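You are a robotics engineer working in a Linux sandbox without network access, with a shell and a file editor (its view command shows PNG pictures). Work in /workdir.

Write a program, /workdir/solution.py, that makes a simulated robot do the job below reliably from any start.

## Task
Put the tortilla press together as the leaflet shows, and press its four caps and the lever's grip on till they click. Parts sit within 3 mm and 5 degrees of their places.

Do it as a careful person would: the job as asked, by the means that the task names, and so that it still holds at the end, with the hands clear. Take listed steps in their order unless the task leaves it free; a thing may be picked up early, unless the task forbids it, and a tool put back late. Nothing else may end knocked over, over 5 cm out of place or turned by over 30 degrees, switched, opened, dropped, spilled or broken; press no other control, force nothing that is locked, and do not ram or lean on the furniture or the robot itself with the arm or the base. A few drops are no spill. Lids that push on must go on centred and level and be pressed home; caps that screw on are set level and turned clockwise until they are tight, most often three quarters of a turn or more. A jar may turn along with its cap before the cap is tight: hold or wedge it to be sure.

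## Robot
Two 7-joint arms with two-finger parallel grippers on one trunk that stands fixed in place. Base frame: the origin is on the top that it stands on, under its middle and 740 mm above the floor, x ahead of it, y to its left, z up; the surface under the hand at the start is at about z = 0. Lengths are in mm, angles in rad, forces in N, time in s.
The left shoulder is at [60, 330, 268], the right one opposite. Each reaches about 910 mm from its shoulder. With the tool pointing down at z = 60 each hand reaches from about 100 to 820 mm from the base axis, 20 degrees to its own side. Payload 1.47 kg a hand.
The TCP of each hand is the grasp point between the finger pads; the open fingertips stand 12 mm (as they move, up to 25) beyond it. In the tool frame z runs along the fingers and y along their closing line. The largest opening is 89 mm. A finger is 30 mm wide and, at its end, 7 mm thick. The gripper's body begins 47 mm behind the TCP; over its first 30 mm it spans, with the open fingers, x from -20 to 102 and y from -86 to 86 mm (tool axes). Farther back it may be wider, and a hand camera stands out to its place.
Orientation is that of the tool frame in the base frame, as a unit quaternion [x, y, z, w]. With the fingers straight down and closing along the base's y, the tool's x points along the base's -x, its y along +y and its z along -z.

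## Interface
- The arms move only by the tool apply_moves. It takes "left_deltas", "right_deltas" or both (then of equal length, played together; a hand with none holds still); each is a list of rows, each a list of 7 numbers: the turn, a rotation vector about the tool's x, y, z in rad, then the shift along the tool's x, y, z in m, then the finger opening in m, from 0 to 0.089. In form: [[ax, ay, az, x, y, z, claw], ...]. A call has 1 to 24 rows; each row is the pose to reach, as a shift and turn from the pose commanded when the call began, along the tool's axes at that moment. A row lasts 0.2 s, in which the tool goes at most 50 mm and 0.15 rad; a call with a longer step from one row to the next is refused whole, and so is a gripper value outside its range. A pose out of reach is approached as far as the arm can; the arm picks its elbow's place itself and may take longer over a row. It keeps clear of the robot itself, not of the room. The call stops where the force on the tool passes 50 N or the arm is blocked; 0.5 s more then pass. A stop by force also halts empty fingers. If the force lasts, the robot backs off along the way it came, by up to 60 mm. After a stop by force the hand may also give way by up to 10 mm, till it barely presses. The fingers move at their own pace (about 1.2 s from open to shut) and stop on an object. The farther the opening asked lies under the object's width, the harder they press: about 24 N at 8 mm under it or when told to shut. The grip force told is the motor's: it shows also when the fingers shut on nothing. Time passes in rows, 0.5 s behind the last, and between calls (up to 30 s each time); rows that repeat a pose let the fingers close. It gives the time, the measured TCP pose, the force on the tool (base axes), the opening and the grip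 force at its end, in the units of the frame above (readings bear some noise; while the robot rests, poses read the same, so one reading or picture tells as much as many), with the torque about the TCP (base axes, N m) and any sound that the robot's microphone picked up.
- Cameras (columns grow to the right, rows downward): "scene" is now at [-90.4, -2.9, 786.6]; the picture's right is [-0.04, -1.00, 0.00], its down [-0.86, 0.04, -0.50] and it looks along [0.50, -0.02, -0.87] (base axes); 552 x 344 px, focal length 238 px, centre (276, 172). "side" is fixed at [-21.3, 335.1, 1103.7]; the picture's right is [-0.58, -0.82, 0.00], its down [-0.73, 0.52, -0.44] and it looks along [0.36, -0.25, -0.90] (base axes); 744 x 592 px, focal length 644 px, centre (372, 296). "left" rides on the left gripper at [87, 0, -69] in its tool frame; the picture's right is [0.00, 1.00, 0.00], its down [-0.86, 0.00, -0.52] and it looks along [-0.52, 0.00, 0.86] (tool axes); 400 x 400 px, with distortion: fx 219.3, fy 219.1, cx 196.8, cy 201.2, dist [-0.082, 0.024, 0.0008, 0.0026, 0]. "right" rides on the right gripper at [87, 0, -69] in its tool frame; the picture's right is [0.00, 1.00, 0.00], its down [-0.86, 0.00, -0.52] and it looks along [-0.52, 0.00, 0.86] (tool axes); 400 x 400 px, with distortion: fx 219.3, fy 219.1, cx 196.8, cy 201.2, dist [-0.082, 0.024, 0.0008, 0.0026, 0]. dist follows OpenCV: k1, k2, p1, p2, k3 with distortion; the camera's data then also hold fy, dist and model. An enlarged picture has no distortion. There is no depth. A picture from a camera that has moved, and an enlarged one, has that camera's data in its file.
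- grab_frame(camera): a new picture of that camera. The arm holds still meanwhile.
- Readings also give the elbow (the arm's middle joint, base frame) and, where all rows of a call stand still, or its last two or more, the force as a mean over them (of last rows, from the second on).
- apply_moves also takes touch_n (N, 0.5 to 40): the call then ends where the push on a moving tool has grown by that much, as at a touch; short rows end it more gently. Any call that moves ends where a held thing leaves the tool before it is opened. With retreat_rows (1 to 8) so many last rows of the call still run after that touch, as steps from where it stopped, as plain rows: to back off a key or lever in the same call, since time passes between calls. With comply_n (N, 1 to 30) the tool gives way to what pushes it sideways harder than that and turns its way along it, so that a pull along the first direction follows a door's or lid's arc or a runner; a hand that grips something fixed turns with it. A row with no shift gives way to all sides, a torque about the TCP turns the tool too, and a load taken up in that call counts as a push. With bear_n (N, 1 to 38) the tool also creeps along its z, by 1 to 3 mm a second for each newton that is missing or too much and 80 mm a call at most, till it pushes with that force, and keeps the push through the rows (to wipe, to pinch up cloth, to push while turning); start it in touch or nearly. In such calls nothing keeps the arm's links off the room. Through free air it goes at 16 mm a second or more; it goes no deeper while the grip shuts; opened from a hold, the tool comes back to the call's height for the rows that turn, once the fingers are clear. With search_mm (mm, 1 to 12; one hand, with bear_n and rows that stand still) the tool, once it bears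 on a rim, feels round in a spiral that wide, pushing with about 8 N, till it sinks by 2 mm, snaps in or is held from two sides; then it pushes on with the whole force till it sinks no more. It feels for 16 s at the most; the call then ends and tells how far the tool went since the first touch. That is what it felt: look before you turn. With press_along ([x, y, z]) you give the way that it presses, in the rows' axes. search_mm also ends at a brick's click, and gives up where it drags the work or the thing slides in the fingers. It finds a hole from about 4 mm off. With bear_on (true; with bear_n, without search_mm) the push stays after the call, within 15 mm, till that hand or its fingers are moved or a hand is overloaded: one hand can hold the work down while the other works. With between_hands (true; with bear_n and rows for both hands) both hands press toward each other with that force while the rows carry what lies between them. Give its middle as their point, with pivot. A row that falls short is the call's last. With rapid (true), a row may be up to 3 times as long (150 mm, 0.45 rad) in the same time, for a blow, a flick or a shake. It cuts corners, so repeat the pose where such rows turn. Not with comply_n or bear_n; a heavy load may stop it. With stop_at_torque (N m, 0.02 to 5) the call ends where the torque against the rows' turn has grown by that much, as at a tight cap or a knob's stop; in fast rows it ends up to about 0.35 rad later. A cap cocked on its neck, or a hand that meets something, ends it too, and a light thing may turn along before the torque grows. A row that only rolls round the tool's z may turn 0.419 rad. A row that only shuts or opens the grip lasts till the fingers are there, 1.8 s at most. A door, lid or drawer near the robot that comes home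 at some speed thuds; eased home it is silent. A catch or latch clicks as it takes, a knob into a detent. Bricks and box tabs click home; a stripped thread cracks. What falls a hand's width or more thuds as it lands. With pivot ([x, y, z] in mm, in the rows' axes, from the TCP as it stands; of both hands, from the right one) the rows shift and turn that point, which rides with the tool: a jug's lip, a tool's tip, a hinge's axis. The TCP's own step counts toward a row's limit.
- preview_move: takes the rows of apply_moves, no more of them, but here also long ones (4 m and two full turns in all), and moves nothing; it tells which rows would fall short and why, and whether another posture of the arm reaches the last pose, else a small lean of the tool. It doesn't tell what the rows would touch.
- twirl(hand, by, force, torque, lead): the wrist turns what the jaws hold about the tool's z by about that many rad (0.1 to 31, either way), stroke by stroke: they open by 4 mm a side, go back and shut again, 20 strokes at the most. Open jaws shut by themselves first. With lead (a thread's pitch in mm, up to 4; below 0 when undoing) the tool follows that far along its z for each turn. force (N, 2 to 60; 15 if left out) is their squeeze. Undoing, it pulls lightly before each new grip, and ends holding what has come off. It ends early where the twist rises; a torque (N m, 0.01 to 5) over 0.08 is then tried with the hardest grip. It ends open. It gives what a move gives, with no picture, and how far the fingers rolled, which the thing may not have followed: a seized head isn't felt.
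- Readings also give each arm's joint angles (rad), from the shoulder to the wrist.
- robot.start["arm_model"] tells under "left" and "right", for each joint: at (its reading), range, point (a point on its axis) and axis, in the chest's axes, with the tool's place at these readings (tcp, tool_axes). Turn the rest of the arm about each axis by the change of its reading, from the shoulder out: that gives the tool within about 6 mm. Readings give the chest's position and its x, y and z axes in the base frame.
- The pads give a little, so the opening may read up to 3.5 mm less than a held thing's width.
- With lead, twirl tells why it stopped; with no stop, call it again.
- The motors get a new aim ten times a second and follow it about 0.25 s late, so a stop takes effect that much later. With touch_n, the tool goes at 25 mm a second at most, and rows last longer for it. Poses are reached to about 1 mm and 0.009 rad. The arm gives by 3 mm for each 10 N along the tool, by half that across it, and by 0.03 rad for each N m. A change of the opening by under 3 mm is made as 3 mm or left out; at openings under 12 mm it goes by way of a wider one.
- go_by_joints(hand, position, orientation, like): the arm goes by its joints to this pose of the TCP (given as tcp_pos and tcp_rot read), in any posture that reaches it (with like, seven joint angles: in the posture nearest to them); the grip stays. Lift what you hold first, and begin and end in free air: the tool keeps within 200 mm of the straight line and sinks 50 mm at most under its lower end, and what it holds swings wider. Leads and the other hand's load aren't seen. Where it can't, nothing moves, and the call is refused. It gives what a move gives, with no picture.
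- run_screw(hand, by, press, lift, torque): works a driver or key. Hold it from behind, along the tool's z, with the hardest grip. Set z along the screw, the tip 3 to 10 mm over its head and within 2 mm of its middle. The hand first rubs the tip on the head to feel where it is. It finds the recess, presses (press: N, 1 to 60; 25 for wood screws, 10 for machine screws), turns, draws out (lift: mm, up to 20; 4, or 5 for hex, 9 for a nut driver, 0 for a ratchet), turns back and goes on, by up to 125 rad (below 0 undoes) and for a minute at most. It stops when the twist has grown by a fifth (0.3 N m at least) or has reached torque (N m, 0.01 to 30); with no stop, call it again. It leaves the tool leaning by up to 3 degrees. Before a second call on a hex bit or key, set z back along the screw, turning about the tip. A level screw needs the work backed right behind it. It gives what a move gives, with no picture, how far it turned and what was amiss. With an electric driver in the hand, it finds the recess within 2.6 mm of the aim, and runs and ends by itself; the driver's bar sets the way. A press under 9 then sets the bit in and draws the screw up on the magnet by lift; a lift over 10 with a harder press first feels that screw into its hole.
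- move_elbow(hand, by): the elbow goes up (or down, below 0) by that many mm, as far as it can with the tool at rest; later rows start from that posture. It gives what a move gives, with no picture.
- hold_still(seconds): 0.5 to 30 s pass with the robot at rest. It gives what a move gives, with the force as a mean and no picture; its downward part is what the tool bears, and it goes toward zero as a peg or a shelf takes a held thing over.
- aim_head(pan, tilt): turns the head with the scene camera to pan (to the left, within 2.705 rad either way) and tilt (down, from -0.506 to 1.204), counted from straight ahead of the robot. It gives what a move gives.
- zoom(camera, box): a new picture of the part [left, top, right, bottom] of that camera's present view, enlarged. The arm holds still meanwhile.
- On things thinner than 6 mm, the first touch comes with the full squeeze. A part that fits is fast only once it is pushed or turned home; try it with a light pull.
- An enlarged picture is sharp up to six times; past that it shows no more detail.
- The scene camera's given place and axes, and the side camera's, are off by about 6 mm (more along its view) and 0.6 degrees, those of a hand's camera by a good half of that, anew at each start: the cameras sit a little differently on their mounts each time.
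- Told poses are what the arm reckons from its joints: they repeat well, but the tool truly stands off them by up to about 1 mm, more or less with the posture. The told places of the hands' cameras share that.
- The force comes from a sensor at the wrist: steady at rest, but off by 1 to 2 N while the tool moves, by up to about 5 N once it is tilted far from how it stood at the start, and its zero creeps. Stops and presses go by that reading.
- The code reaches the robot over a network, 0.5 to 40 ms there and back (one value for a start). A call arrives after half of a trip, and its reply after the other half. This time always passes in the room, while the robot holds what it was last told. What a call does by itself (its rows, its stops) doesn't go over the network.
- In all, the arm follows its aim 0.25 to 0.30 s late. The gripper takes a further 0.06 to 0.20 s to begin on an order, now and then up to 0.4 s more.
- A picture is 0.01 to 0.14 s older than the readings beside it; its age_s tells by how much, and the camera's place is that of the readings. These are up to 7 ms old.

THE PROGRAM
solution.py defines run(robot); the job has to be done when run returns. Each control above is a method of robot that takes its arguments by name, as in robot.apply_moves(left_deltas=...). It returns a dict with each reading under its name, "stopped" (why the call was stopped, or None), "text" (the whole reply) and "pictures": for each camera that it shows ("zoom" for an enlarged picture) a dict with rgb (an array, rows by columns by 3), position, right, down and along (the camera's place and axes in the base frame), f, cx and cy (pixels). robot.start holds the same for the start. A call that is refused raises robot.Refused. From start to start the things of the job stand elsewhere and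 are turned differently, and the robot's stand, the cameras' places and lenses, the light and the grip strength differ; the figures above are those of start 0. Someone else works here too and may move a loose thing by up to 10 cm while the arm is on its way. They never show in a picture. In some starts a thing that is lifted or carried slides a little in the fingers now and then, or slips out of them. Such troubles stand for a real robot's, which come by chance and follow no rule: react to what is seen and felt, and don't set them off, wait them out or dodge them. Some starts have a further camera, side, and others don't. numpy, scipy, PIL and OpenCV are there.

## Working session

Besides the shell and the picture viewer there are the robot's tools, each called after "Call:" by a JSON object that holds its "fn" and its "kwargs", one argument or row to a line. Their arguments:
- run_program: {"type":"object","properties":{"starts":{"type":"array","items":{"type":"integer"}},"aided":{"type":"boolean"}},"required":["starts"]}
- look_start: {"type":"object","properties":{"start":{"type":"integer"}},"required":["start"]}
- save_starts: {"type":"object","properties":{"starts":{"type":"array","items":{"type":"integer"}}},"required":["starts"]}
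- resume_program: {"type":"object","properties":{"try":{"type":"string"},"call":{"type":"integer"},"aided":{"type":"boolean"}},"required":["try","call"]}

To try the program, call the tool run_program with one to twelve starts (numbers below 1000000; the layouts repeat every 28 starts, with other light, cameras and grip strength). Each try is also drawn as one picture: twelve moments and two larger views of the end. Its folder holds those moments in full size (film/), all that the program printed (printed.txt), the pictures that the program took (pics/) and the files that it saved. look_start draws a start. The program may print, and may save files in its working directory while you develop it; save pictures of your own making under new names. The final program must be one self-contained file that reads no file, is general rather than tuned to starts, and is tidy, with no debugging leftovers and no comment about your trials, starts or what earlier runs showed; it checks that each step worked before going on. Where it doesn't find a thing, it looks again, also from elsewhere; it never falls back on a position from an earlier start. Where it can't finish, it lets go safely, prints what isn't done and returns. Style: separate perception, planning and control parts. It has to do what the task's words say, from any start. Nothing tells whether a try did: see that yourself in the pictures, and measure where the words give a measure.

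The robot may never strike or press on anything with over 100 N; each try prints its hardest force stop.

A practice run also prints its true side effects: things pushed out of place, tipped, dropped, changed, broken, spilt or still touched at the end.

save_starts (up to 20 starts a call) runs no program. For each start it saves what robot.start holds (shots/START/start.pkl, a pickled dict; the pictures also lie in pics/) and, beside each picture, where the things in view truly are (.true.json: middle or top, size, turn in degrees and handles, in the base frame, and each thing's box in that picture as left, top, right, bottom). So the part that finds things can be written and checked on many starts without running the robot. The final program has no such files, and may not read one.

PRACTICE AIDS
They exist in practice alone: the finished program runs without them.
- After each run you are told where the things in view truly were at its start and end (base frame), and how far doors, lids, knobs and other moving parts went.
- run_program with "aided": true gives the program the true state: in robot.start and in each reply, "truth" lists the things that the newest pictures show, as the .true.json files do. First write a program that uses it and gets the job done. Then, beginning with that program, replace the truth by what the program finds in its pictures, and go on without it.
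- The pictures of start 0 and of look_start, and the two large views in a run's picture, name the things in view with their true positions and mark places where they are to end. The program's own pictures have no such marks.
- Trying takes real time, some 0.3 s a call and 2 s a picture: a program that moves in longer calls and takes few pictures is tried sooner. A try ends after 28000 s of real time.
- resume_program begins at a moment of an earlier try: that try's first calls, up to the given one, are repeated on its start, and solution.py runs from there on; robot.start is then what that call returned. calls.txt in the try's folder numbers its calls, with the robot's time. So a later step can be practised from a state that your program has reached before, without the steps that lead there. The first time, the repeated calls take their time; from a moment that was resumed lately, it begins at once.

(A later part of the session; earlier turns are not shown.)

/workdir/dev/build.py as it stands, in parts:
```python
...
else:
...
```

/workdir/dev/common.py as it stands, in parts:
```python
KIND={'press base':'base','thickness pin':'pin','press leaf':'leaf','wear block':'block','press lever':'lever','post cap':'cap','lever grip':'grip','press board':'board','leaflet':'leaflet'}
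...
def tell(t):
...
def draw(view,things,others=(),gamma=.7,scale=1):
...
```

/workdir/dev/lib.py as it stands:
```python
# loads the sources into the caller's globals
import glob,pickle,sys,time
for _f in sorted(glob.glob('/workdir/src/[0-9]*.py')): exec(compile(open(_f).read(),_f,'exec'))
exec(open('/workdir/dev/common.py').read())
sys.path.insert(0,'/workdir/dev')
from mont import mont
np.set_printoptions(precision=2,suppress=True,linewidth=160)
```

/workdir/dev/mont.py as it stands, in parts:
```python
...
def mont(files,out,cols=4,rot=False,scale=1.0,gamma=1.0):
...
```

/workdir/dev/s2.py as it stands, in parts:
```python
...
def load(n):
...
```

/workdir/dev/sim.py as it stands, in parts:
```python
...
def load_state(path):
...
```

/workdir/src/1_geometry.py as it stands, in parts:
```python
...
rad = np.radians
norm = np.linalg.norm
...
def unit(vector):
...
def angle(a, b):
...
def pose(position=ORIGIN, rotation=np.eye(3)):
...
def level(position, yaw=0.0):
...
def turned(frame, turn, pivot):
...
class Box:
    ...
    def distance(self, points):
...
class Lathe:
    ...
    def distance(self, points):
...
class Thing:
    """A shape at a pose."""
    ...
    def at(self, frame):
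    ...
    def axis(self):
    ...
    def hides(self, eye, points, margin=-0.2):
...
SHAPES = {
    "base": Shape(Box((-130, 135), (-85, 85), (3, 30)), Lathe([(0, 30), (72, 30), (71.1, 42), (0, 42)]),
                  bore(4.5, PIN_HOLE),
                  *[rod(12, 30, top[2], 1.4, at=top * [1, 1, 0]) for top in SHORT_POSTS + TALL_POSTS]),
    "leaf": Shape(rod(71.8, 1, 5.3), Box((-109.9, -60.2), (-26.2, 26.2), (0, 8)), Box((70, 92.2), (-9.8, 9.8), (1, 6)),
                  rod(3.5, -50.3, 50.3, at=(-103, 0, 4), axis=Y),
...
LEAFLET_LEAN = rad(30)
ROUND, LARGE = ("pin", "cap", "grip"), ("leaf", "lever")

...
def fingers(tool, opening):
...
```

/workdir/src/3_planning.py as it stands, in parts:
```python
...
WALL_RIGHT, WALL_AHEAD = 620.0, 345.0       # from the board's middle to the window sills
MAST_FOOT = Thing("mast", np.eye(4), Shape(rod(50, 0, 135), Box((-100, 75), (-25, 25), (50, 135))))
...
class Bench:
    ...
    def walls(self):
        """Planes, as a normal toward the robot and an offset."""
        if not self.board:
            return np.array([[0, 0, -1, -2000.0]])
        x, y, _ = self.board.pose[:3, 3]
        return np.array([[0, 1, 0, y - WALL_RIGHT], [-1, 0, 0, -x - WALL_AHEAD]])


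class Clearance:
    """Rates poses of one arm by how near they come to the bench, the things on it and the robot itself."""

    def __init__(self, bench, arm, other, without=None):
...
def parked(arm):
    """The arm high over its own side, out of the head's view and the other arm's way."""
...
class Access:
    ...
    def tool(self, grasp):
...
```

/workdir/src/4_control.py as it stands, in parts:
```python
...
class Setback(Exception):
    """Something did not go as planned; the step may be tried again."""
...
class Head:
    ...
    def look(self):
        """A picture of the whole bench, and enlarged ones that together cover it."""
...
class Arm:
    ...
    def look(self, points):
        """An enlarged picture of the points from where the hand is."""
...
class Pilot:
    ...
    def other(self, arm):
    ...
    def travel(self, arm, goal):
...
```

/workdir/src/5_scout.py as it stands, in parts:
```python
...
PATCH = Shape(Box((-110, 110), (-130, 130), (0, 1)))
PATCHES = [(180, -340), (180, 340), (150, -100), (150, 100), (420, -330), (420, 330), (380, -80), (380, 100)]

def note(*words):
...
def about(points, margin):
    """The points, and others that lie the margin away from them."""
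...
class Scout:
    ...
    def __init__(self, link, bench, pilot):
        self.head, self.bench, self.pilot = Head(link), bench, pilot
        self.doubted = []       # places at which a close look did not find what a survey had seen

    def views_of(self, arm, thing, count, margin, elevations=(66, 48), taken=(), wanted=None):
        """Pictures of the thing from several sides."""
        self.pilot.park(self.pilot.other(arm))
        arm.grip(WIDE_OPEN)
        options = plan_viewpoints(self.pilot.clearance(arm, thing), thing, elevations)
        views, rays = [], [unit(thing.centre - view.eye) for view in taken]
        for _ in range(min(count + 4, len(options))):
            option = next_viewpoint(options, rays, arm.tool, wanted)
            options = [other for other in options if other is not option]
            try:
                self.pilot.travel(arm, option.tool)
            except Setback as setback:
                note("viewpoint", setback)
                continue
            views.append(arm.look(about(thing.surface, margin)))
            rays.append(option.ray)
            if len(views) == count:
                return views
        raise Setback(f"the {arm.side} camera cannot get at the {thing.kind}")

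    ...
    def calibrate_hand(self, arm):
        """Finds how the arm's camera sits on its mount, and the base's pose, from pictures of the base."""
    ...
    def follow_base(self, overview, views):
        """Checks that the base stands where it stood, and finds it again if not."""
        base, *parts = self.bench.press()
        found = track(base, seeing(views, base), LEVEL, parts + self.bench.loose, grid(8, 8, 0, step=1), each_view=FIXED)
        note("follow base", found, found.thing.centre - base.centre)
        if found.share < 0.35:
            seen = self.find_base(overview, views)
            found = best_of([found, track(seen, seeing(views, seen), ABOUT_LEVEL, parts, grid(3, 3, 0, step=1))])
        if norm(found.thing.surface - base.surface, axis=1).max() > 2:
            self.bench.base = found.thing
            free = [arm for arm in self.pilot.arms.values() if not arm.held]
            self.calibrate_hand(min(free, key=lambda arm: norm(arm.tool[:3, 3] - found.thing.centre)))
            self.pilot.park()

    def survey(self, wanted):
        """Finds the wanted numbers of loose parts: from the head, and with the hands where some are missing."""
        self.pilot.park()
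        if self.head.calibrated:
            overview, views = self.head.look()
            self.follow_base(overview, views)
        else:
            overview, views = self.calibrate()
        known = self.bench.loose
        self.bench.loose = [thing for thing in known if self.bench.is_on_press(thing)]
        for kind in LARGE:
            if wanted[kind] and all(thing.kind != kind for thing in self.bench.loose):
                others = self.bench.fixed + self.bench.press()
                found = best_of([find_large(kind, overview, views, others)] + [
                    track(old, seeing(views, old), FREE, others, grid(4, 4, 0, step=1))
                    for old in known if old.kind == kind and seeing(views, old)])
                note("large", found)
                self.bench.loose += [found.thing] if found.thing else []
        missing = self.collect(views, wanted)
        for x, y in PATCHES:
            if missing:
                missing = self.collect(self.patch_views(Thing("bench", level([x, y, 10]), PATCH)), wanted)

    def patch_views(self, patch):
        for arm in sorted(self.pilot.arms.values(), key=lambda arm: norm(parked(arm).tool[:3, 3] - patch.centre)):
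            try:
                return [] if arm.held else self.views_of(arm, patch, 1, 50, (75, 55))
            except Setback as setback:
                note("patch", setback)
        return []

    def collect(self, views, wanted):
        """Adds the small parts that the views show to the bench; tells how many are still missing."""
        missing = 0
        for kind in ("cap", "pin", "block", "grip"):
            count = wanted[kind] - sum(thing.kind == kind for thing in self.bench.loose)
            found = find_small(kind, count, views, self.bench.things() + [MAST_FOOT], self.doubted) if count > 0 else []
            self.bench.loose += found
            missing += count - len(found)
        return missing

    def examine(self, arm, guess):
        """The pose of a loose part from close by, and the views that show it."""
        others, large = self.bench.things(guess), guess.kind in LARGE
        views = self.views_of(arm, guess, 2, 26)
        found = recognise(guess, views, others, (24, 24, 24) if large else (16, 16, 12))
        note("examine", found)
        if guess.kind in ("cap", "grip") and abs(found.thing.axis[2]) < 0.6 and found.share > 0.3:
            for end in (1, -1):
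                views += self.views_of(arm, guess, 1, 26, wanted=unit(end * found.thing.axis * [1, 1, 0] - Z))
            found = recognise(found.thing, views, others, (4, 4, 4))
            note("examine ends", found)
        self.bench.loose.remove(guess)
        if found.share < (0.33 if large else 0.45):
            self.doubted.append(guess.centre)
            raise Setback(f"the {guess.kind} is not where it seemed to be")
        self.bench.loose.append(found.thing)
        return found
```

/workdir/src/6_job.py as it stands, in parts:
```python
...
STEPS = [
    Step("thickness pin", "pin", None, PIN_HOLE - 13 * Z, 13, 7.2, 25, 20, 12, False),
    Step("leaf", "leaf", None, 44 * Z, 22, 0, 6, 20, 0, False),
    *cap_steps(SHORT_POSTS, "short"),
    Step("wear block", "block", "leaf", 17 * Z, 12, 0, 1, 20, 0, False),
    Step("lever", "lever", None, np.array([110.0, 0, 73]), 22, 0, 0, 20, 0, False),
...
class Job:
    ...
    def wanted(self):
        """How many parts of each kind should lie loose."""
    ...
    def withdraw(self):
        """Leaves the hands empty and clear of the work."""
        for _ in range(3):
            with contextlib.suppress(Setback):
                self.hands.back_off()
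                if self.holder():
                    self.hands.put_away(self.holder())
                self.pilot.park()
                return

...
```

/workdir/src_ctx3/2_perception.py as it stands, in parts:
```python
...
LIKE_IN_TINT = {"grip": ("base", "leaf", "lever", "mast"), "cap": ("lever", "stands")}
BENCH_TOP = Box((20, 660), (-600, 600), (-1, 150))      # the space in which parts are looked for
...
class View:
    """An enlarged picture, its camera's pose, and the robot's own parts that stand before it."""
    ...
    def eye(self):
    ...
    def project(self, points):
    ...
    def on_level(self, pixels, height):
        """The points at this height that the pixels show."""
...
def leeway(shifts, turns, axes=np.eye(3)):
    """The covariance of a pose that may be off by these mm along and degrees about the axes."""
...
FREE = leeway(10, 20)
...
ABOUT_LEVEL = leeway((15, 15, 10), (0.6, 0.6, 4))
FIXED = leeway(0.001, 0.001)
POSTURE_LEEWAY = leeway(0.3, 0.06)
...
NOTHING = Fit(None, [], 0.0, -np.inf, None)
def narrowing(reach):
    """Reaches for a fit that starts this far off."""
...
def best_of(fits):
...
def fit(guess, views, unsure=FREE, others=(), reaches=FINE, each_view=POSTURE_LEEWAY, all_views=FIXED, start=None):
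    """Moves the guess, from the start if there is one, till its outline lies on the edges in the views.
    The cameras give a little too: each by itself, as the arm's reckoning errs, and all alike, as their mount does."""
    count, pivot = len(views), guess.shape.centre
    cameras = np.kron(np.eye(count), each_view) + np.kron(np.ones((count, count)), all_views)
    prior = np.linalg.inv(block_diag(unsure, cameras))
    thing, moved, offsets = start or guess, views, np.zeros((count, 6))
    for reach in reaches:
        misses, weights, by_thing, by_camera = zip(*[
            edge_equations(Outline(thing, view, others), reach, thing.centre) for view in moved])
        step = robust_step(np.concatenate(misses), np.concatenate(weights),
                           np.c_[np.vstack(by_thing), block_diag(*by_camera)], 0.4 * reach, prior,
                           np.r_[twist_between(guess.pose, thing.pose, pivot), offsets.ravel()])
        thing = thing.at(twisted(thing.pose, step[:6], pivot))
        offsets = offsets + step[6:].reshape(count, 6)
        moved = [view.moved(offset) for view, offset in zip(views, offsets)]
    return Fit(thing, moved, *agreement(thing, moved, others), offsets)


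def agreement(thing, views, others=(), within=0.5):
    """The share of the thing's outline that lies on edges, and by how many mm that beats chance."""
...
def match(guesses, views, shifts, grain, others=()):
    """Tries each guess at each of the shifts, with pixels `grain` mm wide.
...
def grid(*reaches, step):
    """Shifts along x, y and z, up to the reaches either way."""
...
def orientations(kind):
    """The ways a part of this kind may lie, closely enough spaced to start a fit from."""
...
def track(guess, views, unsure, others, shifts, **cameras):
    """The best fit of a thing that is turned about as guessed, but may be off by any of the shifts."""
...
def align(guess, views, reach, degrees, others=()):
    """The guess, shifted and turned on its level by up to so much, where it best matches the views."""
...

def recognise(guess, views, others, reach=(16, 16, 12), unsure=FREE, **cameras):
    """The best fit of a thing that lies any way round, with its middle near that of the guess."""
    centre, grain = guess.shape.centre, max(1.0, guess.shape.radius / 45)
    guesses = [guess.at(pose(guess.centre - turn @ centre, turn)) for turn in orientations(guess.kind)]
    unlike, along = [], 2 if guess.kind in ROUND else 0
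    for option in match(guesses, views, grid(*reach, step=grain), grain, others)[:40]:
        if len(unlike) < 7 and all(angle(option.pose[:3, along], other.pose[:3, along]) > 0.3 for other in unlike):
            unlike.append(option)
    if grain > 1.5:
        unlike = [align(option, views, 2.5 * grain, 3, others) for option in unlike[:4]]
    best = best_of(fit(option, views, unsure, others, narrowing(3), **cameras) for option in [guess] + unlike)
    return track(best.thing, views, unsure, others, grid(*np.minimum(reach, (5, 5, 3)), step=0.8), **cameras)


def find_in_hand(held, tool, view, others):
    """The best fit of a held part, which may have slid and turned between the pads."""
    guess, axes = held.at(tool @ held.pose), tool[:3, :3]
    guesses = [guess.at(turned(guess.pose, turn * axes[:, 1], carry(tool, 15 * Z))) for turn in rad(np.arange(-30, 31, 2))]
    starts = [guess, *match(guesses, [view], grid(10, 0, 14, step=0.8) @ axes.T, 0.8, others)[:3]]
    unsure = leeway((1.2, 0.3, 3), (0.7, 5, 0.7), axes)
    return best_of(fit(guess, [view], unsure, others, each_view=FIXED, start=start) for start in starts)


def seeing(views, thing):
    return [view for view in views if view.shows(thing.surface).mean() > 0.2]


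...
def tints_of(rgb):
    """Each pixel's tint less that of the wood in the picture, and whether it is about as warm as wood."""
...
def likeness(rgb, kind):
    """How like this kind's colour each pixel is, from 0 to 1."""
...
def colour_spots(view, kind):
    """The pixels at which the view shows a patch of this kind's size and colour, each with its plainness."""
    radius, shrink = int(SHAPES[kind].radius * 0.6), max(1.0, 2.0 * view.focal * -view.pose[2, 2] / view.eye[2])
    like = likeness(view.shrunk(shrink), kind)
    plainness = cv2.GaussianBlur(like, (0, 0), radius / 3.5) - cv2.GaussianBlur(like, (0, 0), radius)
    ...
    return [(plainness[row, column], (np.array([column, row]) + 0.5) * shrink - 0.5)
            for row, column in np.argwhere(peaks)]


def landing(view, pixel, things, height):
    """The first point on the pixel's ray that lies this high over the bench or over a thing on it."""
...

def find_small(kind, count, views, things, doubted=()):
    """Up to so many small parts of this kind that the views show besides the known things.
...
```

```bash
cd /workdir && cat > dev/h1.py <<'EOF'
exec(open('/workdir/dev/lib.py').read())
import re
d=pickle.load(open(sys.argv[1],'rb'))
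ims=[(255*(p['rgb'][:,:,::-1]/255)**.8).astype('u1') for p in d]
print([i.shape for i in ims])
mont([ims[int(k)] for k in sys.argv[2:]],'/workdir/dev/v.png',cols=3,scale=.7)
EOF
python dev/h1.py runs/021_start1/h002.pkl 4 5 6
python - <<'EOF'
import re,numpy as np
rows=[l for l in open('/workdir/dev/tab.txt')]
P={}
for l in rows:
    if l.startswith('---'): continue
    n=l[:18].strip(); v=[float(x) for x in re.findall(r'-?\d+\.?\d*',l[18:])]
    if v: P.setdefault(n,[]).append(v[:3])
for n,v in P.items(): v=np.array(v); print(n,v.min(0),v.max(0))
print([tuple(int(x) for x in v[:2]) for v in P['lever grip']])
EOF
grep -h "spot.*grip" runs/0{14,20,21}*/log.txt | cut -c1-120 | sort -u -k7,8 | head -20
```

```text
[(344, 552, 3), (344, 552, 3), (344, 552, 3), (344, 552, 3), (344, 552, 3), (344, 552, 3), (344, 552, 3)]
press base [ 313. -120.   59.] [465.  93.  61.]
thickness pin [  82. -366.    8.] [298.  50.  26.]
press leaf [322. 118.  31.] [383. 327.  31.]
wear block [ 276. -465.   11.] [540.  70.  23.]
press lever [ 313. -320.   36.] [ 369. -111.   36.]
post cap [  90. -375.    7.] [294. 327.  19.]
lever grip [ 293. -433.   15.] [544. 116.  30.]
press board [ 293. -108.   14.] [352. 101.  14.]
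leaflet [572. 182. 133.] [633. 396. 133.]
[(385, -386), (499, 116), (405, -248), (361, -195), (511, -95), (315, -399), (536, -1), (324, -325), (510, -295), (544, -119), (465, -229), (322, -433), (403, -248), (402, -337), (378, -248), (498, -23), (316, -387), (293, -250), (541, -173), (490, -341), (427, -258), (396, -372), (375, -229), (448, -309), (392, -373), (399, -368), (366, -347), (458, -307)]
t76 c56 v12 spot 0.64 [grip c[ 384.4 -386.5   18. ] yaw 27.7 tilt 67.9@139 sh 0.51 sc 18]
t509 c356 v53 spot 0.64 [grip c[ 389.7 -391.3   18. ] yaw 7.7 tilt 42.3@139 sh 0.53 sc 20]
t352 c202 v30 spot 0.67 [grip c[ 405.6 -249.    28. ] yaw 31.0 tilt 67.8@155 sh 0.74 sc 54]
t72 c56 v12 spot 0.67 [grip c[ 406.  -249.    27.9] yaw 0.1 tilt 5.6@150 sh 0.72 sc 51]
t1167 c856 v112 spot 0.51 [grip c[ 471.7 -592.1   18. ] yaw 0.3 tilt 53.8@-89 sh 0.57 sc 16]
t80 c56 v12 spot 0.51 [grip c[ 471.8 -592.4   18. ] yaw -0.5 tilt 53.1@-91 sh 0.67 sc 26]
t1151 c816 v112 spot 0.51 [grip c[ 471.9 -592.3   18. ] yaw -0.7 tilt 53.3@-91 sh 0.69 sc 28]
t1182 c896 v112 spot 0.52 [grip c[ 472.  -592.4   18. ] yaw -0.4 tilt 53.0@-91 sh 0.59 sc 14]
t1188 c912 v112 spot 0.51 [grip c[ 472.1 -592.3   18. ] yaw -0.1 tilt 52.8@-90 sh 0.70 sc 28]
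t1179 c888 v112 spot 0.51 [grip c[ 472.2 -592.4   18. ] yaw -0.1 tilt 52.9@-90 sh 0.72 sc 31]
t1145 c800 v112 spot 0.51 [grip c[ 472.4 -592.4   18. ] yaw -0.3 tilt 53.0@-90 sh 0.68 sc 27]
t1170 c864 v112 spot 0.51 [grip c[ 472.9 -592.4   18. ] yaw -0.5 tilt 53.2@-91 sh 0.64 sc 23]
t1158 c832 v112 spot 0.52 [grip c[ 473.  -592.4   18. ] yaw -0.4 tilt 53.0@-91 sh 0.65 sc 24]
t1154 c824 v112 spot 0.52 [grip c[ 474.  -592.4   18. ] yaw -0.5 tilt 53.2@-91 sh 0.64 sc 23]
t1192 c920 v112 spot 0.51 [grip c[ 475.1 -593.1   18. ] yaw 20.4 tilt 62.3@134 sh 0.71 sc 18]
t1164 c848 v112 spot 0.52 [grip c[ 475.4 -593.4   18. ] yaw 22.6 tilt 65.5@134 sh 0.67 sc 15]
t1139 c784 v112 spot 0.51 [grip c[ 475.6 -593.5   18. ] yaw 21.9 tilt 64.4@134 sh 0.69 sc 17]
t1176 c880 v112 spot 0.51 [grip c[ 475.7 -593.7   18. ] yaw 22.4 tilt 65.1@134 sh 0.68 sc 16]
t1161 c840 v112 spot 0.51 [grip c[ 479.8 -595.8   18. ] yaw -47.6 tilt 91.1@-136 sh 0.77 sc 28]
t76 c56 v12 spot 0.68 [grip c[ 512.3 -293.1   18. ] yaw 0.1 tilt 6.0@159 sh 0.74 sc 53]
```

View /workdir/dev/v.png

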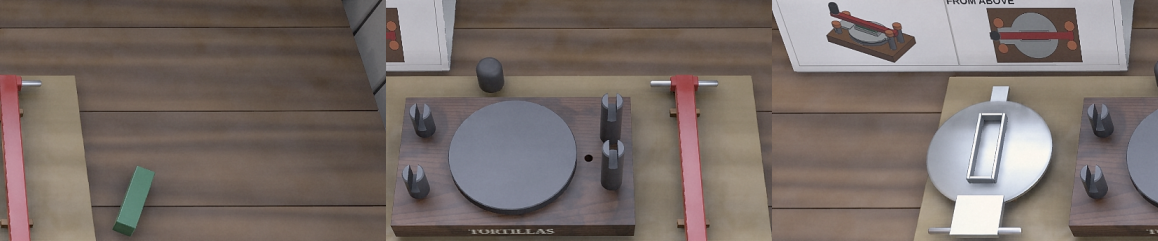

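```bash
cd /workdir && cat > dev/h2.py <<'EOF'
exec(open('/workdir/dev/sim.py').read().split("if __name__")[0])
job=load_state(sys.argv[1]); d=pickle.load(open(sys.argv[2],'rb')); kind=sys.argv[3]
views=[View(p) for p in d[1:]]
things=[t for t in job.bench.things() if t.kind!=kind]
for i,v in enumerate(views):
    for pl,px in colour_spots(v,kind):
        place=landing(v,px,things,18)
        print(i,'%.2f'%pl,px.round(),place.round(),[t.kind for t in things if t.hides(v.eye,v.on_level([px],0),3)[0]])
v=views[4]; px=v.project(np.array([499,116,35.])); t=tints_of(v.rgb)[0]; print(px,t[int(px[1]),int(px[0])],likeness(v.rgb,kind)[int(px[1]),int(px[0])], v.rgb[int(px[1]),int(px[0])])
mont([(likeness(v.rgb,kind)[...,None]*[255,255,255]).astype('u1')],'/workdir/dev/v.png',cols=1)
EOF
python dev/h2.py runs/021_start1/state0074.pkl runs/021_start1/h002.pkl grip
```

```text
0 0.33 [473.   0.] [ 372. -599.   18.] []
0 0.29 [499.  73.] [ 288. -599.   18.] []
0 0.37 [272. 172.] [ 183. -353.   18.] []
0 0.35 [219. 288.] [  76. -285.   18.] []
1 0.66 [0. 0.] [358. 280.  42.] ['leaf', 'board']
1 0.53 [90.  0.] [325. 176.  96.] ['base', 'board']
1 0.37 [151.   0.] [339. 123.  72.] ['base', 'board']
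1 0.34 [264.   0.] [347.  14.  60.] ['base', 'board']
1 0.33 [321.   0.] [347. -42.  60.] ['base', 'board']
1 0.47 [272. 280.] [83.  6. 18.] []
1 0.47 [300. 280.] [ 83. -19.  18.] []
1 0.37 [255. 343.] [29. 20. 18.] []
1 0.36 [317. 343.] [ 29. -33.  18.] []
2 0.41 [307.   0.] [358. 355.  42.] ['leaf', 'board']
2 0.44 [389.   0.] [358. 272.  42.] ['leaf', 'board']
2 0.52 [472.   0.] [325. 176.  96.] ['base', 'board']
2 0.40 [550.  12.] [326. 106.  72.] ['base', 'board']
2 0.58 [ 0. 20.] [349. 678.  18.] []
2 0.46 [333.  53.] [296. 318.  45.] ['leaf', 'board']
2 0.29 [139. 161.] [195. 493.  18.] []
2 0.28 [223. 161.] [195. 413.  18.] []
2 0.35 [ 57. 172.] [184. 567.  18.] []
2 0.38 [305. 178.] [178. 332.  18.] []
2 0.34 [348. 288.] [ 76. 275.  18.] []
3 0.35 [510.   1.] [ 644. -605.   18.] []
3 0.51 [549. 117.] [ 509. -603.   18.] []
4 0.45 [67. 77.] [542. 187.  31.] ['leaflet']
4 0.46 [149. 102.] [525. 115.  18.] []
4 0.39 [322. 159.] [391. -32. 118.] ['base', 'board']
4 0.31 [221. 166.] [417.  47.  72.] ['base', 'board']
4 0.44 [ 50. 171.] [402. 178.  86.] ['base', 'board']
4 0.41 [332. 228.] [337. -39. 107.] ['base', 'board']
4 0.40 [ 43. 260.] [324. 177.  83.] ['base', 'board']
4 0.29 [164. 280.] [313.  87.  72.] ['base', 'board']
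5 0.32 [292.  77.] [540. 355.  34.] ['leaflet']
5 0.46 [483.  77.] [542. 189.  31.] ['leaflet']
5 0.41 [58. 82.] [534. 560.  34.] ['leaflet']
5 0.33 [218.  82.] [536. 420.  32.] ['leaflet']
5 0.46 [468. 171.] [403. 178.  85.] ['base', 'board']
5 0.37 [364. 176.] [429. 275.  42.] ['leaf', 'board']
5 0.34 [549. 181.] [403. 116.  72.] ['base', 'board']
5 0.41 [243. 236.] [371. 364.  42.] ['leaf', 'board']
5 0.40 [460. 260.] [324. 177.  83.] ['base', 'board']
5 0.33 [337. 265.] [343. 284.  42.] ['leaf', 'board']
5 0.29 [549. 268.] [324. 111.  72.] ['base', 'board']
[144.58 113.5 ] [-0.15 -0.21] 0.9996474891810806 [30. 30. 32.]
```

```bash
cd /workdir && cat > dev/e1.py <<'EOF'
# e1.py RUN STATE V1 V2 KIND : examine offline
exec(open('/workdir/dev/sim.py').read().split("if __name__")[0])
def lv(run,n):
    d=pickle.load(open('%s/v%03d.pkl'%(run,n),'rb')); return View(d['pic'],d['pose'],[fingers(d['tool'],d['opening'])])
if __name__=='__main__':
    run=sys.argv[1]; job=load_state('%s/state%04d.pkl'%(run,int(sys.argv[2]))); views=[lv(run,int(n)) for n in sys.argv[3:5]]
    guess=[t for t in job.bench.loose if t.kind==sys.argv[5]][-1]; others=job.bench.things(guess)
    print('guess',tell(guess),agreement(guess,views,others))
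    for name,u in (('free',FREE),('tight',leeway(2,1.5))):
        f=fit(guess,views,u,others,narrowing(3)); print(name,tell(f.thing),f.share,f.score)
    f=recognise(guess,views,others,(24,24,24)); print('rec',tell(f.thing),f.share,f.score)
    seat=Thing('lever',job.seat(STEPS[5])); f=fit(seat,views,leeway(1,1),others); print('seat',tell(seat),tell(f.thing),f.share,f.score)
    mont([draw(v,[f.thing],others,scale=1.3) for v in f.views],'/workdir/dev/v.png',cols=2)
EOF
export OMP_NUM_THREADS=1 OPENBLAS_NUM_THREADS=1; python dev/e1.py runs/021_start0 340 52 53 lever; python dev/e1.py runs/021_start1 333 51 52 lever;  python dev/e1.py runs/021_start0 340 52 53 lever >/dev/null
```

```text
guess lever c[400.4 -41.5 101.3] yaw 4.7 tilt 0.0@91 (np.float64(0.43657440721099133), np.float64(77.68404091614559))
free lever c[400.9 -41.3 101.7] yaw 4.7 tilt 1.6@-79 0.4816082854557461 174.07047287710634
tight lever c[400.8 -41.3 101.6] yaw 4.7 tilt 1.0@-79 0.481072573160512 172.927798551372
rec lever c[402.  -44.4  82.6] yaw 4.9 tilt 12.7@101 0.49455990265048 154.3217611255833
seat lever c[400.1 -41.6 101.3] yaw 4.6 tilt 0.0@92 lever c[400.7 -41.4 101.5] yaw 4.7 tilt 0.6@-82 0.4753747377710135 160.54819145225883
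guess lever c[372.7  91.  101.8] yaw -90.1 tilt 0.0@-52 (np.float64(0.561540165441388), np.float64(293.6800207724432))
free lever c[372.4  91.3 102.1] yaw -90.0 tilt 0.2@-114 0.632387132817367 424.5712916573294
tight lever c[372.4  91.3 102.1] yaw -90.0 tilt 0.2@-111 0.6337056458373184 426.98021494478064
rec lever c[372.4  91.3 102.1] yaw -90.0 tilt 0.2@-115 0.6331863762634763 426.03150943337107
seat lever c[372.   89.9 101.8] yaw -90.0 tilt 0.0@-46 lever c[372.4  91.2 102. ] yaw -90.0 tilt 0.2@-112 0.6319004233648001 421.59496967720656
```

View /workdir/dev/v.png

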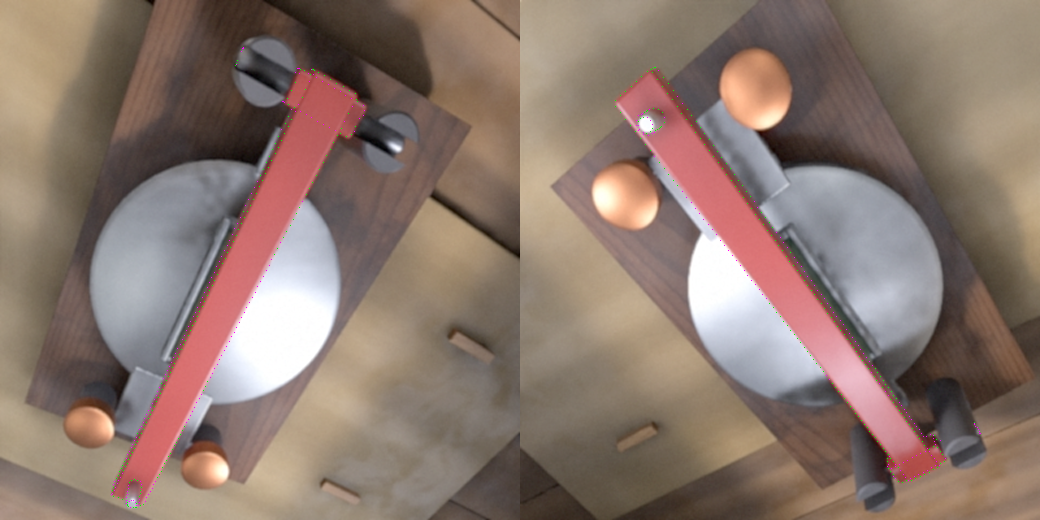

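```bash
cd /workdir && cp -r src src_ctx4 && python - <<'EOF'
import re
p='/workdir/src/2_perception.py'; s=open(p).read()
old=s[s.index('def recognise('):s.index('def find_in_hand(')]
new='''def recognise(guess, views, others, reach=(16, 16, 12), unsure=FREE, **cameras):
    """The best fit of a thing that lies any way round, with its middle near that of the guess.
    The turns of the leeway are about the thing's own axes."""
    def own_leeway(thing):
        axes = block_diag(np.eye(3), thing.pose[:3, :3])
        return axes @ unsure @ axes.T

    def fitted(start):
        return fit(start, views, own_leeway(start), others, narrowing(3), **cameras)

    centre, grain = guess.shape.centre, max(1.0, guess.shape.radius / 45)
    guesses = [guess.at(pose(guess.centre - turn @ centre, turn)) for turn in orientations(guess.kind)]
    unlike, along = [], 2 if guess.kind in ROUND else 0
    for option in match(guesses, views, grid(*reach, step=grain), grain, others)[:40]:
        if len(unlike) < 7 and all(angle(option.pose[:3, along], other.pose[:3, along]) > 0.3 for other in unlike):
            unlike.append(option)
    if grain > 1.5:
        unlike = [align(option, views, 2.5 * grain, 3, others) for option in unlike[:4]]
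    starts = [best_of(map(fitted, [guess] + unlike)).thing]
    if guess.kind in ROUND:
        starts.append(starts[0].at(turned(starts[0].pose, np.pi * starts[0].pose[:3, 0], starts[0].centre)))
    shifts = grid(*np.minimum(reach, (5, 5, 3)), step=0.8)
    return best_of(track(start, views, own_leeway(start), others, shifts, **cameras) for start in starts)


'''
s=s.replace(old,new)
s=s.replace('''FIXED = leeway(0.001, 0.001)''','''UNROLLED = leeway(10, (0.05, 10, 20))
FIXED = leeway(0.001, 0.001)''')
old=s[s.index('def find_small('):]
new='''def small_parts(kind, views, known, doubted):
    """Fits of the small parts of this kind that the views show, the plainest first.
    known() gives the things found so far; doubted(place) tells where not to look."""
    shape, spots = SHAPES[kind], []
    for view in views:
        for plainness, pixel in colour_spots(view, kind):
            spots.append((plainness, view, pixel, landing(view, pixel, known(), (shape.high[2] - shape.low[2]) / 2)))
    for _, view, pixel, place in sorted(spots, key=lambda spot: -spot[0]):
        alike = [thing for thing in known() if thing.kind in (kind, "leaflet", *LIKE_IN_TINT.get(kind, ()))]
        behind = view.on_level([pixel], 0)
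        if doubted(place) or any(thing.hides(view.eye, behind, 3)[0] for thing in alike + view.screens):
            continue
        guess, reach = Thing(kind, pose(place - shape.centre)), np.array([0.7, 0.7, 0]) * shape.radius
        seen = recognise(guess, [view], known(), reach, leeway((10, 10, 1), 20))
        note("spot", seen)
        if seen.share > 0.25 and all(norm(seen.thing.centre - thing.centre) > 22 for thing in alike):
            yield seen
'''
s=s.replace(old,new)
s=s.replace('''            for row, column in np.argwhere(peaks)]''','''            for row, column in np.argwhere(peaks[2:-2, 2:-2]) + 2]''')
open(p,'w').write(s)

p='/workdir/src/5_scout.py'; s=open(p).read()
old=s[s.index('        missing = self.collect(views, wanted)'):]
new='''        missing = self.collect(views, wanted)
        for patch in self.patches:
            if missing:
                missing = self.collect(self.patch_views(patch), wanted)
        if missing:
            self.doubted.clear()

    def nearest_arm(self, place):
        """Of the empty-handed arms, the one on the place's side."""
        free = [arm for arm in self.pilot.arms.values() if not arm.held]
        return min(free, key=lambda arm: norm(parked(arm).tool[:3, 3] - place))

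    def patch_views(self, patch):
        """A picture of a stretch of the bench, from another side than the last one; none if it is out of reach."""
        with contextlib.suppress(Setback):
            arm = self.nearest_arm(patch.centre)
            self.patches[patch] = self.views_of(arm, patch, 1, 50, (75, 55), self.patches[patch])
            return self.patches[patch]
        return []

    def is_doubted(self, place):
        return not self.bench.is_within(place) or any(norm(place - old) < 25 for old in self.doubted)

    def collect(self, views, wanted):
        """Adds the small parts that the views show to the bench; tells how many are still missing.
        The grip has no telling colour, so a close look has to bear it out."""
        def missing(kind):
            return max(0, wanted[kind] - sum(thing.kind == kind for thing in self.bench.loose))

        for kind in SMALL:
            finds = small_parts(kind, views, lambda: self.bench.things() + [MAST_FOOT], self.is_doubted)
            while missing(kind) and (found := next(finds, None)):
                self.bench.loose.append(found.thing)
                if kind == "grip":
                    with contextlib.suppress(Setback):
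                        self.examine(self.nearest_arm(found.thing.centre), found.thing)
        return sum(map(missing, SMALL))

    def inspect(self, arm, guess):
        """The best fit of a loose part in pictures from close by; of a lying one, both ends are looked at."""
        others, views = self.bench.things(guess), self.views_of(arm, guess, 2, 26)
        found = recognise(guess, views, others, (24, 24, 24) if guess.kind in LARGE else (20, 20, 15),
                          UNROLLED if guess.kind == "lever" else FREE)
        note("examine", found)
        if guess.kind in ("cap", "grip") and abs(found.thing.axis[2]) < 0.6 and found.share > 0.3:
            for end in (1, -1):
                views += self.views_of(arm, guess, 1, 26, wanted=unit(end * found.thing.axis * [1, 1, 0] - Z))
            found = recognise(found.thing, views, others, (4, 4, 4))
            note("examine ends", found)
        return found

    def examine(self, arm, guess):
        """Puts a close look's finding in the place of the guess, and gives it; or else drops the guess."""
        found = NOTHING
        for looker in (arm, self.pilot.other(arm)):
            with contextlib.suppress(Setback):
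                found = found if found.thing or looker.held else self.inspect(looker, guess)
        self.bench.loose.remove(guess)
        if found.share < (0.33 if guess.kind in LARGE else 0.45):
            self.doubted.append(guess.centre)
            raise Setback(f"the {guess.kind} is not to be seen where it seemed to be")
        self.bench.loose.append(found.thing)
        return found
'''
s=s.replace(old,new)
s=s.replace('''        self.doubted = []       # places at which a close look did not find what a survey had seen
''','''        self.doubted = []       # places at which a close look did not find what a survey had seen
        self.patches = {Thing("bench", level([x, y, 10]), PATCH): [] for x, y in PATCHES}       # each with its last view
''')
s=s.replace('''            free = [arm for arm in self.pilot.arms.values() if not arm.held]
            self.calibrate_hand(min(free, key=lambda arm: norm(arm.tool[:3, 3] - found.thing.centre)))
''','''            self.calibrate_hand(self.nearest_arm(found.thing.centre))
''')
s=s.replace('''            try:
                self.pilot.travel(arm, option.tool)
            except Setback as setback:
                note("viewpoint", setback)
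                continue
            views.append(arm.look(about(thing.surface, margin)))
            rays.append(option.ray)
''','''            with contextlib.suppress(Setback):
                self.pilot.travel(arm, option.tool)
                views.append(arm.look(about(thing.surface, margin)))
                rays.append(option.ray)
''')
s=s.replace('''PATCHES = [(180, -340), (180, 340), (150, -100), (150, 100), (420, -330), (420, 330), (380, -80), (380, 100)]''','''PATCHES = [(180, -340), (180, 340), (150, -100), (150, 100), (500, -90), (500, 110), (440, -330), (420, 330),
           (330, -80), (330, 100)]''')
open(p,'w').write(s)

p='/workdir/src/1_geometry.py'; s=open(p).read()
s=s.replace('''ROUND, LARGE = ("pin", "cap", "grip"), ("leaf", "lever")''','''ROUND, SMALL, LARGE = ("pin", "cap", "grip"), ("cap", "pin", "block", "grip"), ("leaf", "lever")''')
open(p,'w').write(s)

p='/workdir/src/3_planning.py'; s=open(p).read()
s=s.replace('''        return np.array([[0, 1, 0, y - WALL_RIGHT], [-1, 0, 0, -x - WALL_AHEAD]])
''','''        return np.array([[0, 1, 0, y - WALL_RIGHT], [-1, 0, 0, -x - WALL_AHEAD]])

    def is_within(self, place):
        """Whether a part may lie at this place."""
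        return BENCH_TOP.distance(place[None])[0] < 0 and (self.walls() @ np.r_[place, -1]).min() > -10
''')
open(p,'w').write(s)
EOF
sed -i 's/f=recognise(guess,views,others,(24,24,24))/f=recognise(guess,views,others,(24,24,24),UNROLLED if guess.kind=="lever" else FREE)/' dev/e1.py
export OMP_NUM_THREADS=1 OPENBLAS_NUM_THREADS=1; python dev/e1.py runs/021_start0 340 52 53 lever; python dev/e1.py runs/021_start0 314 48 49 lever | grep rec;  python dev/e1.py runs/021_start1 421 63 64 cap | grep rec;  python dev/e1.py runs/021_start1 388 59 60 cap | grep rec
```

```text
guess lever c[400.4 -41.5 101.3] yaw 4.7 tilt 0.0@91 (np.float64(0.43657440721099133), np.float64(77.68404091614559))
free lever c[400.9 -41.3 101.7] yaw 4.7 tilt 1.6@-79 0.4816082854557461 174.07047287710634
tight lever c[400.8 -41.3 101.6] yaw 4.7 tilt 1.0@-79 0.481072573160512 172.927798551372
rec lever c[401.1 -42.3  96.3] yaw 5.1 tilt 2.1@-175 0.5175905337566333 232.12371363559407
seat lever c[400.1 -41.6 101.3] yaw 4.6 tilt 0.0@92 lever c[400.7 -41.4 101.5] yaw 4.7 tilt 0.6@-82 0.4753747377710135 160.54819145225883
rec lever c[ 369.1 -220.5   36.5] yaw -0.2 tilt 3.2@-86 0.5512358657661378 356.1604638792546
rec cap c[233.7 -89.   19.5] yaw 179.8 tilt 0.3@-42 0.9437337377257503 180.1696999843706
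rec cap c[175.1  76.7   7.3] yaw 120.0 tilt 0.2@-80 0.92785988708723 160.9413059333559
```

```bash
cd /workdir && python - <<'EOF'
p='/workdir/src/2_perception.py'; s=open(p).read()
s=s.replace('''    """The best fit of a thing that lies any way round, with its middle near that of the guess.
    The turns of the leeway are about the thing's own axes."""
    def own_leeway(thing):
        axes = block_diag(np.eye(3), thing.pose[:3, :3])
        return axes @ unsure @ axes.T

    def fitted(start):
        return fit(start, views, own_leeway(start), others, narrowing(3), **cameras)

''','''    """The best fit of a thing that lies any way round, with its middle near that of the guess."""
''')
s=s.replace('''    starts = [best_of(map(fitted, [guess] + unlike)).thing]''','''    starts = [best_of(fit(option, views, unsure, others, narrowing(3), **cameras) for option in [guess] + unlike).thing]''')
s=s.replace("track(start, views, own_leeway(start), others, shifts, **cameras)","track(start, views, unsure, others, shifts, **cameras)")
s=s.replace('''UNROLLED = leeway(10, (0.05, 10, 20))
''','')
s=s.replace('''    prior = np.linalg.inv(block_diag(unsure, cameras))
''','''    prior = np.linalg.inv(block_diag(unsure, cameras))
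    if guess.kind == "lever":       # too slender to show its roll
        prior[3:6, 3:6] += np.outer(guess.pose[:3, 0], guess.pose[:3, 0]) / rad(0.05) ** 2
''')
open(p,'w').write(s)
p='/workdir/src/5_scout.py'; s=open(p).read()
old=s[s.index('    def inspect('):s.index('    def examine(')]
new='''    def views_from_both_ways(self, arm, thing, way):
        """Two pictures that look down along and against a level direction."""
        views = []
        for sense in (1, -1):
            views += self.views_of(arm, thing, 1, 26, taken=views, wanted=unit(sense * way * [1, 1, 0] - Z))
        return views

    def inspect(self, arm, guess):
        """The best fit of a loose part in pictures from close by. The lever's height shows only from its sides,
        and which end of a lying part is open only from its ends."""
        others = self.bench.things(guess)
        if guess.kind == "lever":
            views = self.views_from_both_ways(arm, guess, 0.5 * guess.pose[:3, 1])
        else:
            views = self.views_of(arm, guess, 2, 26)
        found = recognise(guess, views, others, (24, 24, 24) if guess.kind in LARGE else (20, 20, 15))
        note("examine", found)
        if guess.kind in ("cap", "grip") and abs(found.thing.axis[2]) < 0.6 and found.share > 0.3:
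            views += self.views_from_both_ways(arm, guess, found.thing.axis)
            found = recognise(found.thing, views, others, (4, 4, 4))
            note("examine ends", found)
        return found

'''
s=s.replace(old,new)
open(p,'w').write(s)
EOF
sed -i 's/,UNROLLED if guess.kind=="lever" else FREE)/)/' dev/e1.py
grep -vE " (bear|spot|furniture|calibrate|head|base) " runs/021_start0/log.txt | cut -c1-170 | awk '/STEP lever/{exit} 1' | grep -E "check|lowered|touch|STEP|hold"
```

```text
t0 c0 v0 STEP thickness pin
t132 c87 v17 hold [pin c[231.7 112.3  55.5] yaw 180.0 tilt 0.4@35 sh 0.86 sc 43] [-0.3  0.  -0.2][ 0.  -0.2 -0. ]
t136 c89 v17 lowered True 0.31 [ 0.  -0.4  0.4]
t139 c91 v17 STEP thickness pin
t178 c118 v21 hold [pin c[492.9 -33.7  69.5] yaw 94.7 tilt 0.3@-77 sh 0.82 sc 36] [-0.2  0.  -0.1][-0.   0.1 -0. ]
t182 c120 v21 lowered True 2.88 [ 0.1 -0.1  1.2]
t191 c125 v21 touch True -0.92
t200 c132 v21 STEP thickness pin
t209 c140 v23 check [base c[410.6 -40.6  62.9] yaw 4.7 tilt 0.0@82 sh 0.82 sc 276] 0.76 0.05 0.46 True [-0.1 -0.8  0. ]
t209 c140 v23 STEP leaf
t242 c164 v27 hold [leaf c[398.9 -41.6 101.7] yaw 4.5 tilt 0.4@63 sh 0.57 sc 253] [ 0.4 -0.1 -0.6][0.4 0.4 0.4]
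t248 c166 v27 lowered True 0.31 [ 0.1 -0.1 -2.8]
t250 c168 v27 STEP leaf
t258 c175 v29 check [base c[410.7 -41.   62.2] yaw 4.6 tilt 0.1@-40 sh 0.51 sc 269] 0.71 1.03 0.81 True [0.3 0.6 1. ]
t258 c175 v29 STEP cap 1 on the short posts
t298 c203 v33 hold [cap c[302.1  -9.8  98.8] yaw 124.9 tilt 1.0@-43 sh 0.97 sc 57] [0.1 0.1 0.1][ 0.  -0.5  0. ]
t302 c205 v33 lowered True 1.07 [-0.1 -0.2  0.2]
t310 c210 v33 touch True 0.22
t319 c217 v33 STEP cap 1 on the short posts
t327 c224 v35 check [base c[411.1 -41.   62.9] yaw 4.7 tilt 0.0@63 sh 0.82 sc 126] 0.23 0.05 0.36 True [-0.2  0.1  0. ]
t327 c224 v35 STEP cap 2 on the short posts
t366 c250 v39 hold [cap c[307.6 -88.8  98.6] yaw 4.7 tilt 3.3@-173 sh 0.96 sc 61] [0.9 0.  0.8][-0.  -3.2  0. ]
t371 c253 v39 lowered True 0.21 [0.2 0.6 0.8]
t382 c260 v39 touch True 0.19
t394 c270 v39 STEP cap 2 on the short posts
t402 c277 v41 check [base c[410.6 -40.9  62.3] yaw 4.7 tilt 0.0@92 sh 0.91 sc 306] 0.07 -0.47 0.24 True [-0.  -0.1 -0.5]
t402 c277 v41 STEP wear block
t436 c302 v45 hold [block c[408.1 -40.3 100.2] yaw 4.9 tilt 0.2@89 sh 0.82 sc 72] [ 0.1  0.1 -0.7][0.  0.1 0.1]
t439 c304 v45 lowered True 8.96 [ 0.   0.1 -0.3]
t442 c305 v45 lowered True 0.76 [-0.4 -0.5  0.6]
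t444 c307 v45 STEP wear block
t453 c314 v47 check [leaf c[400.1 -40.8  65.1] yaw 4.8 tilt 0.0@-44 sh 0.74 sc 597] 0.55 0.91 1.81 True [ 0.5 -0.1  0.9]
```

```bash
cd /workdir && python dev/build.py
```

```text
2115 lines
```

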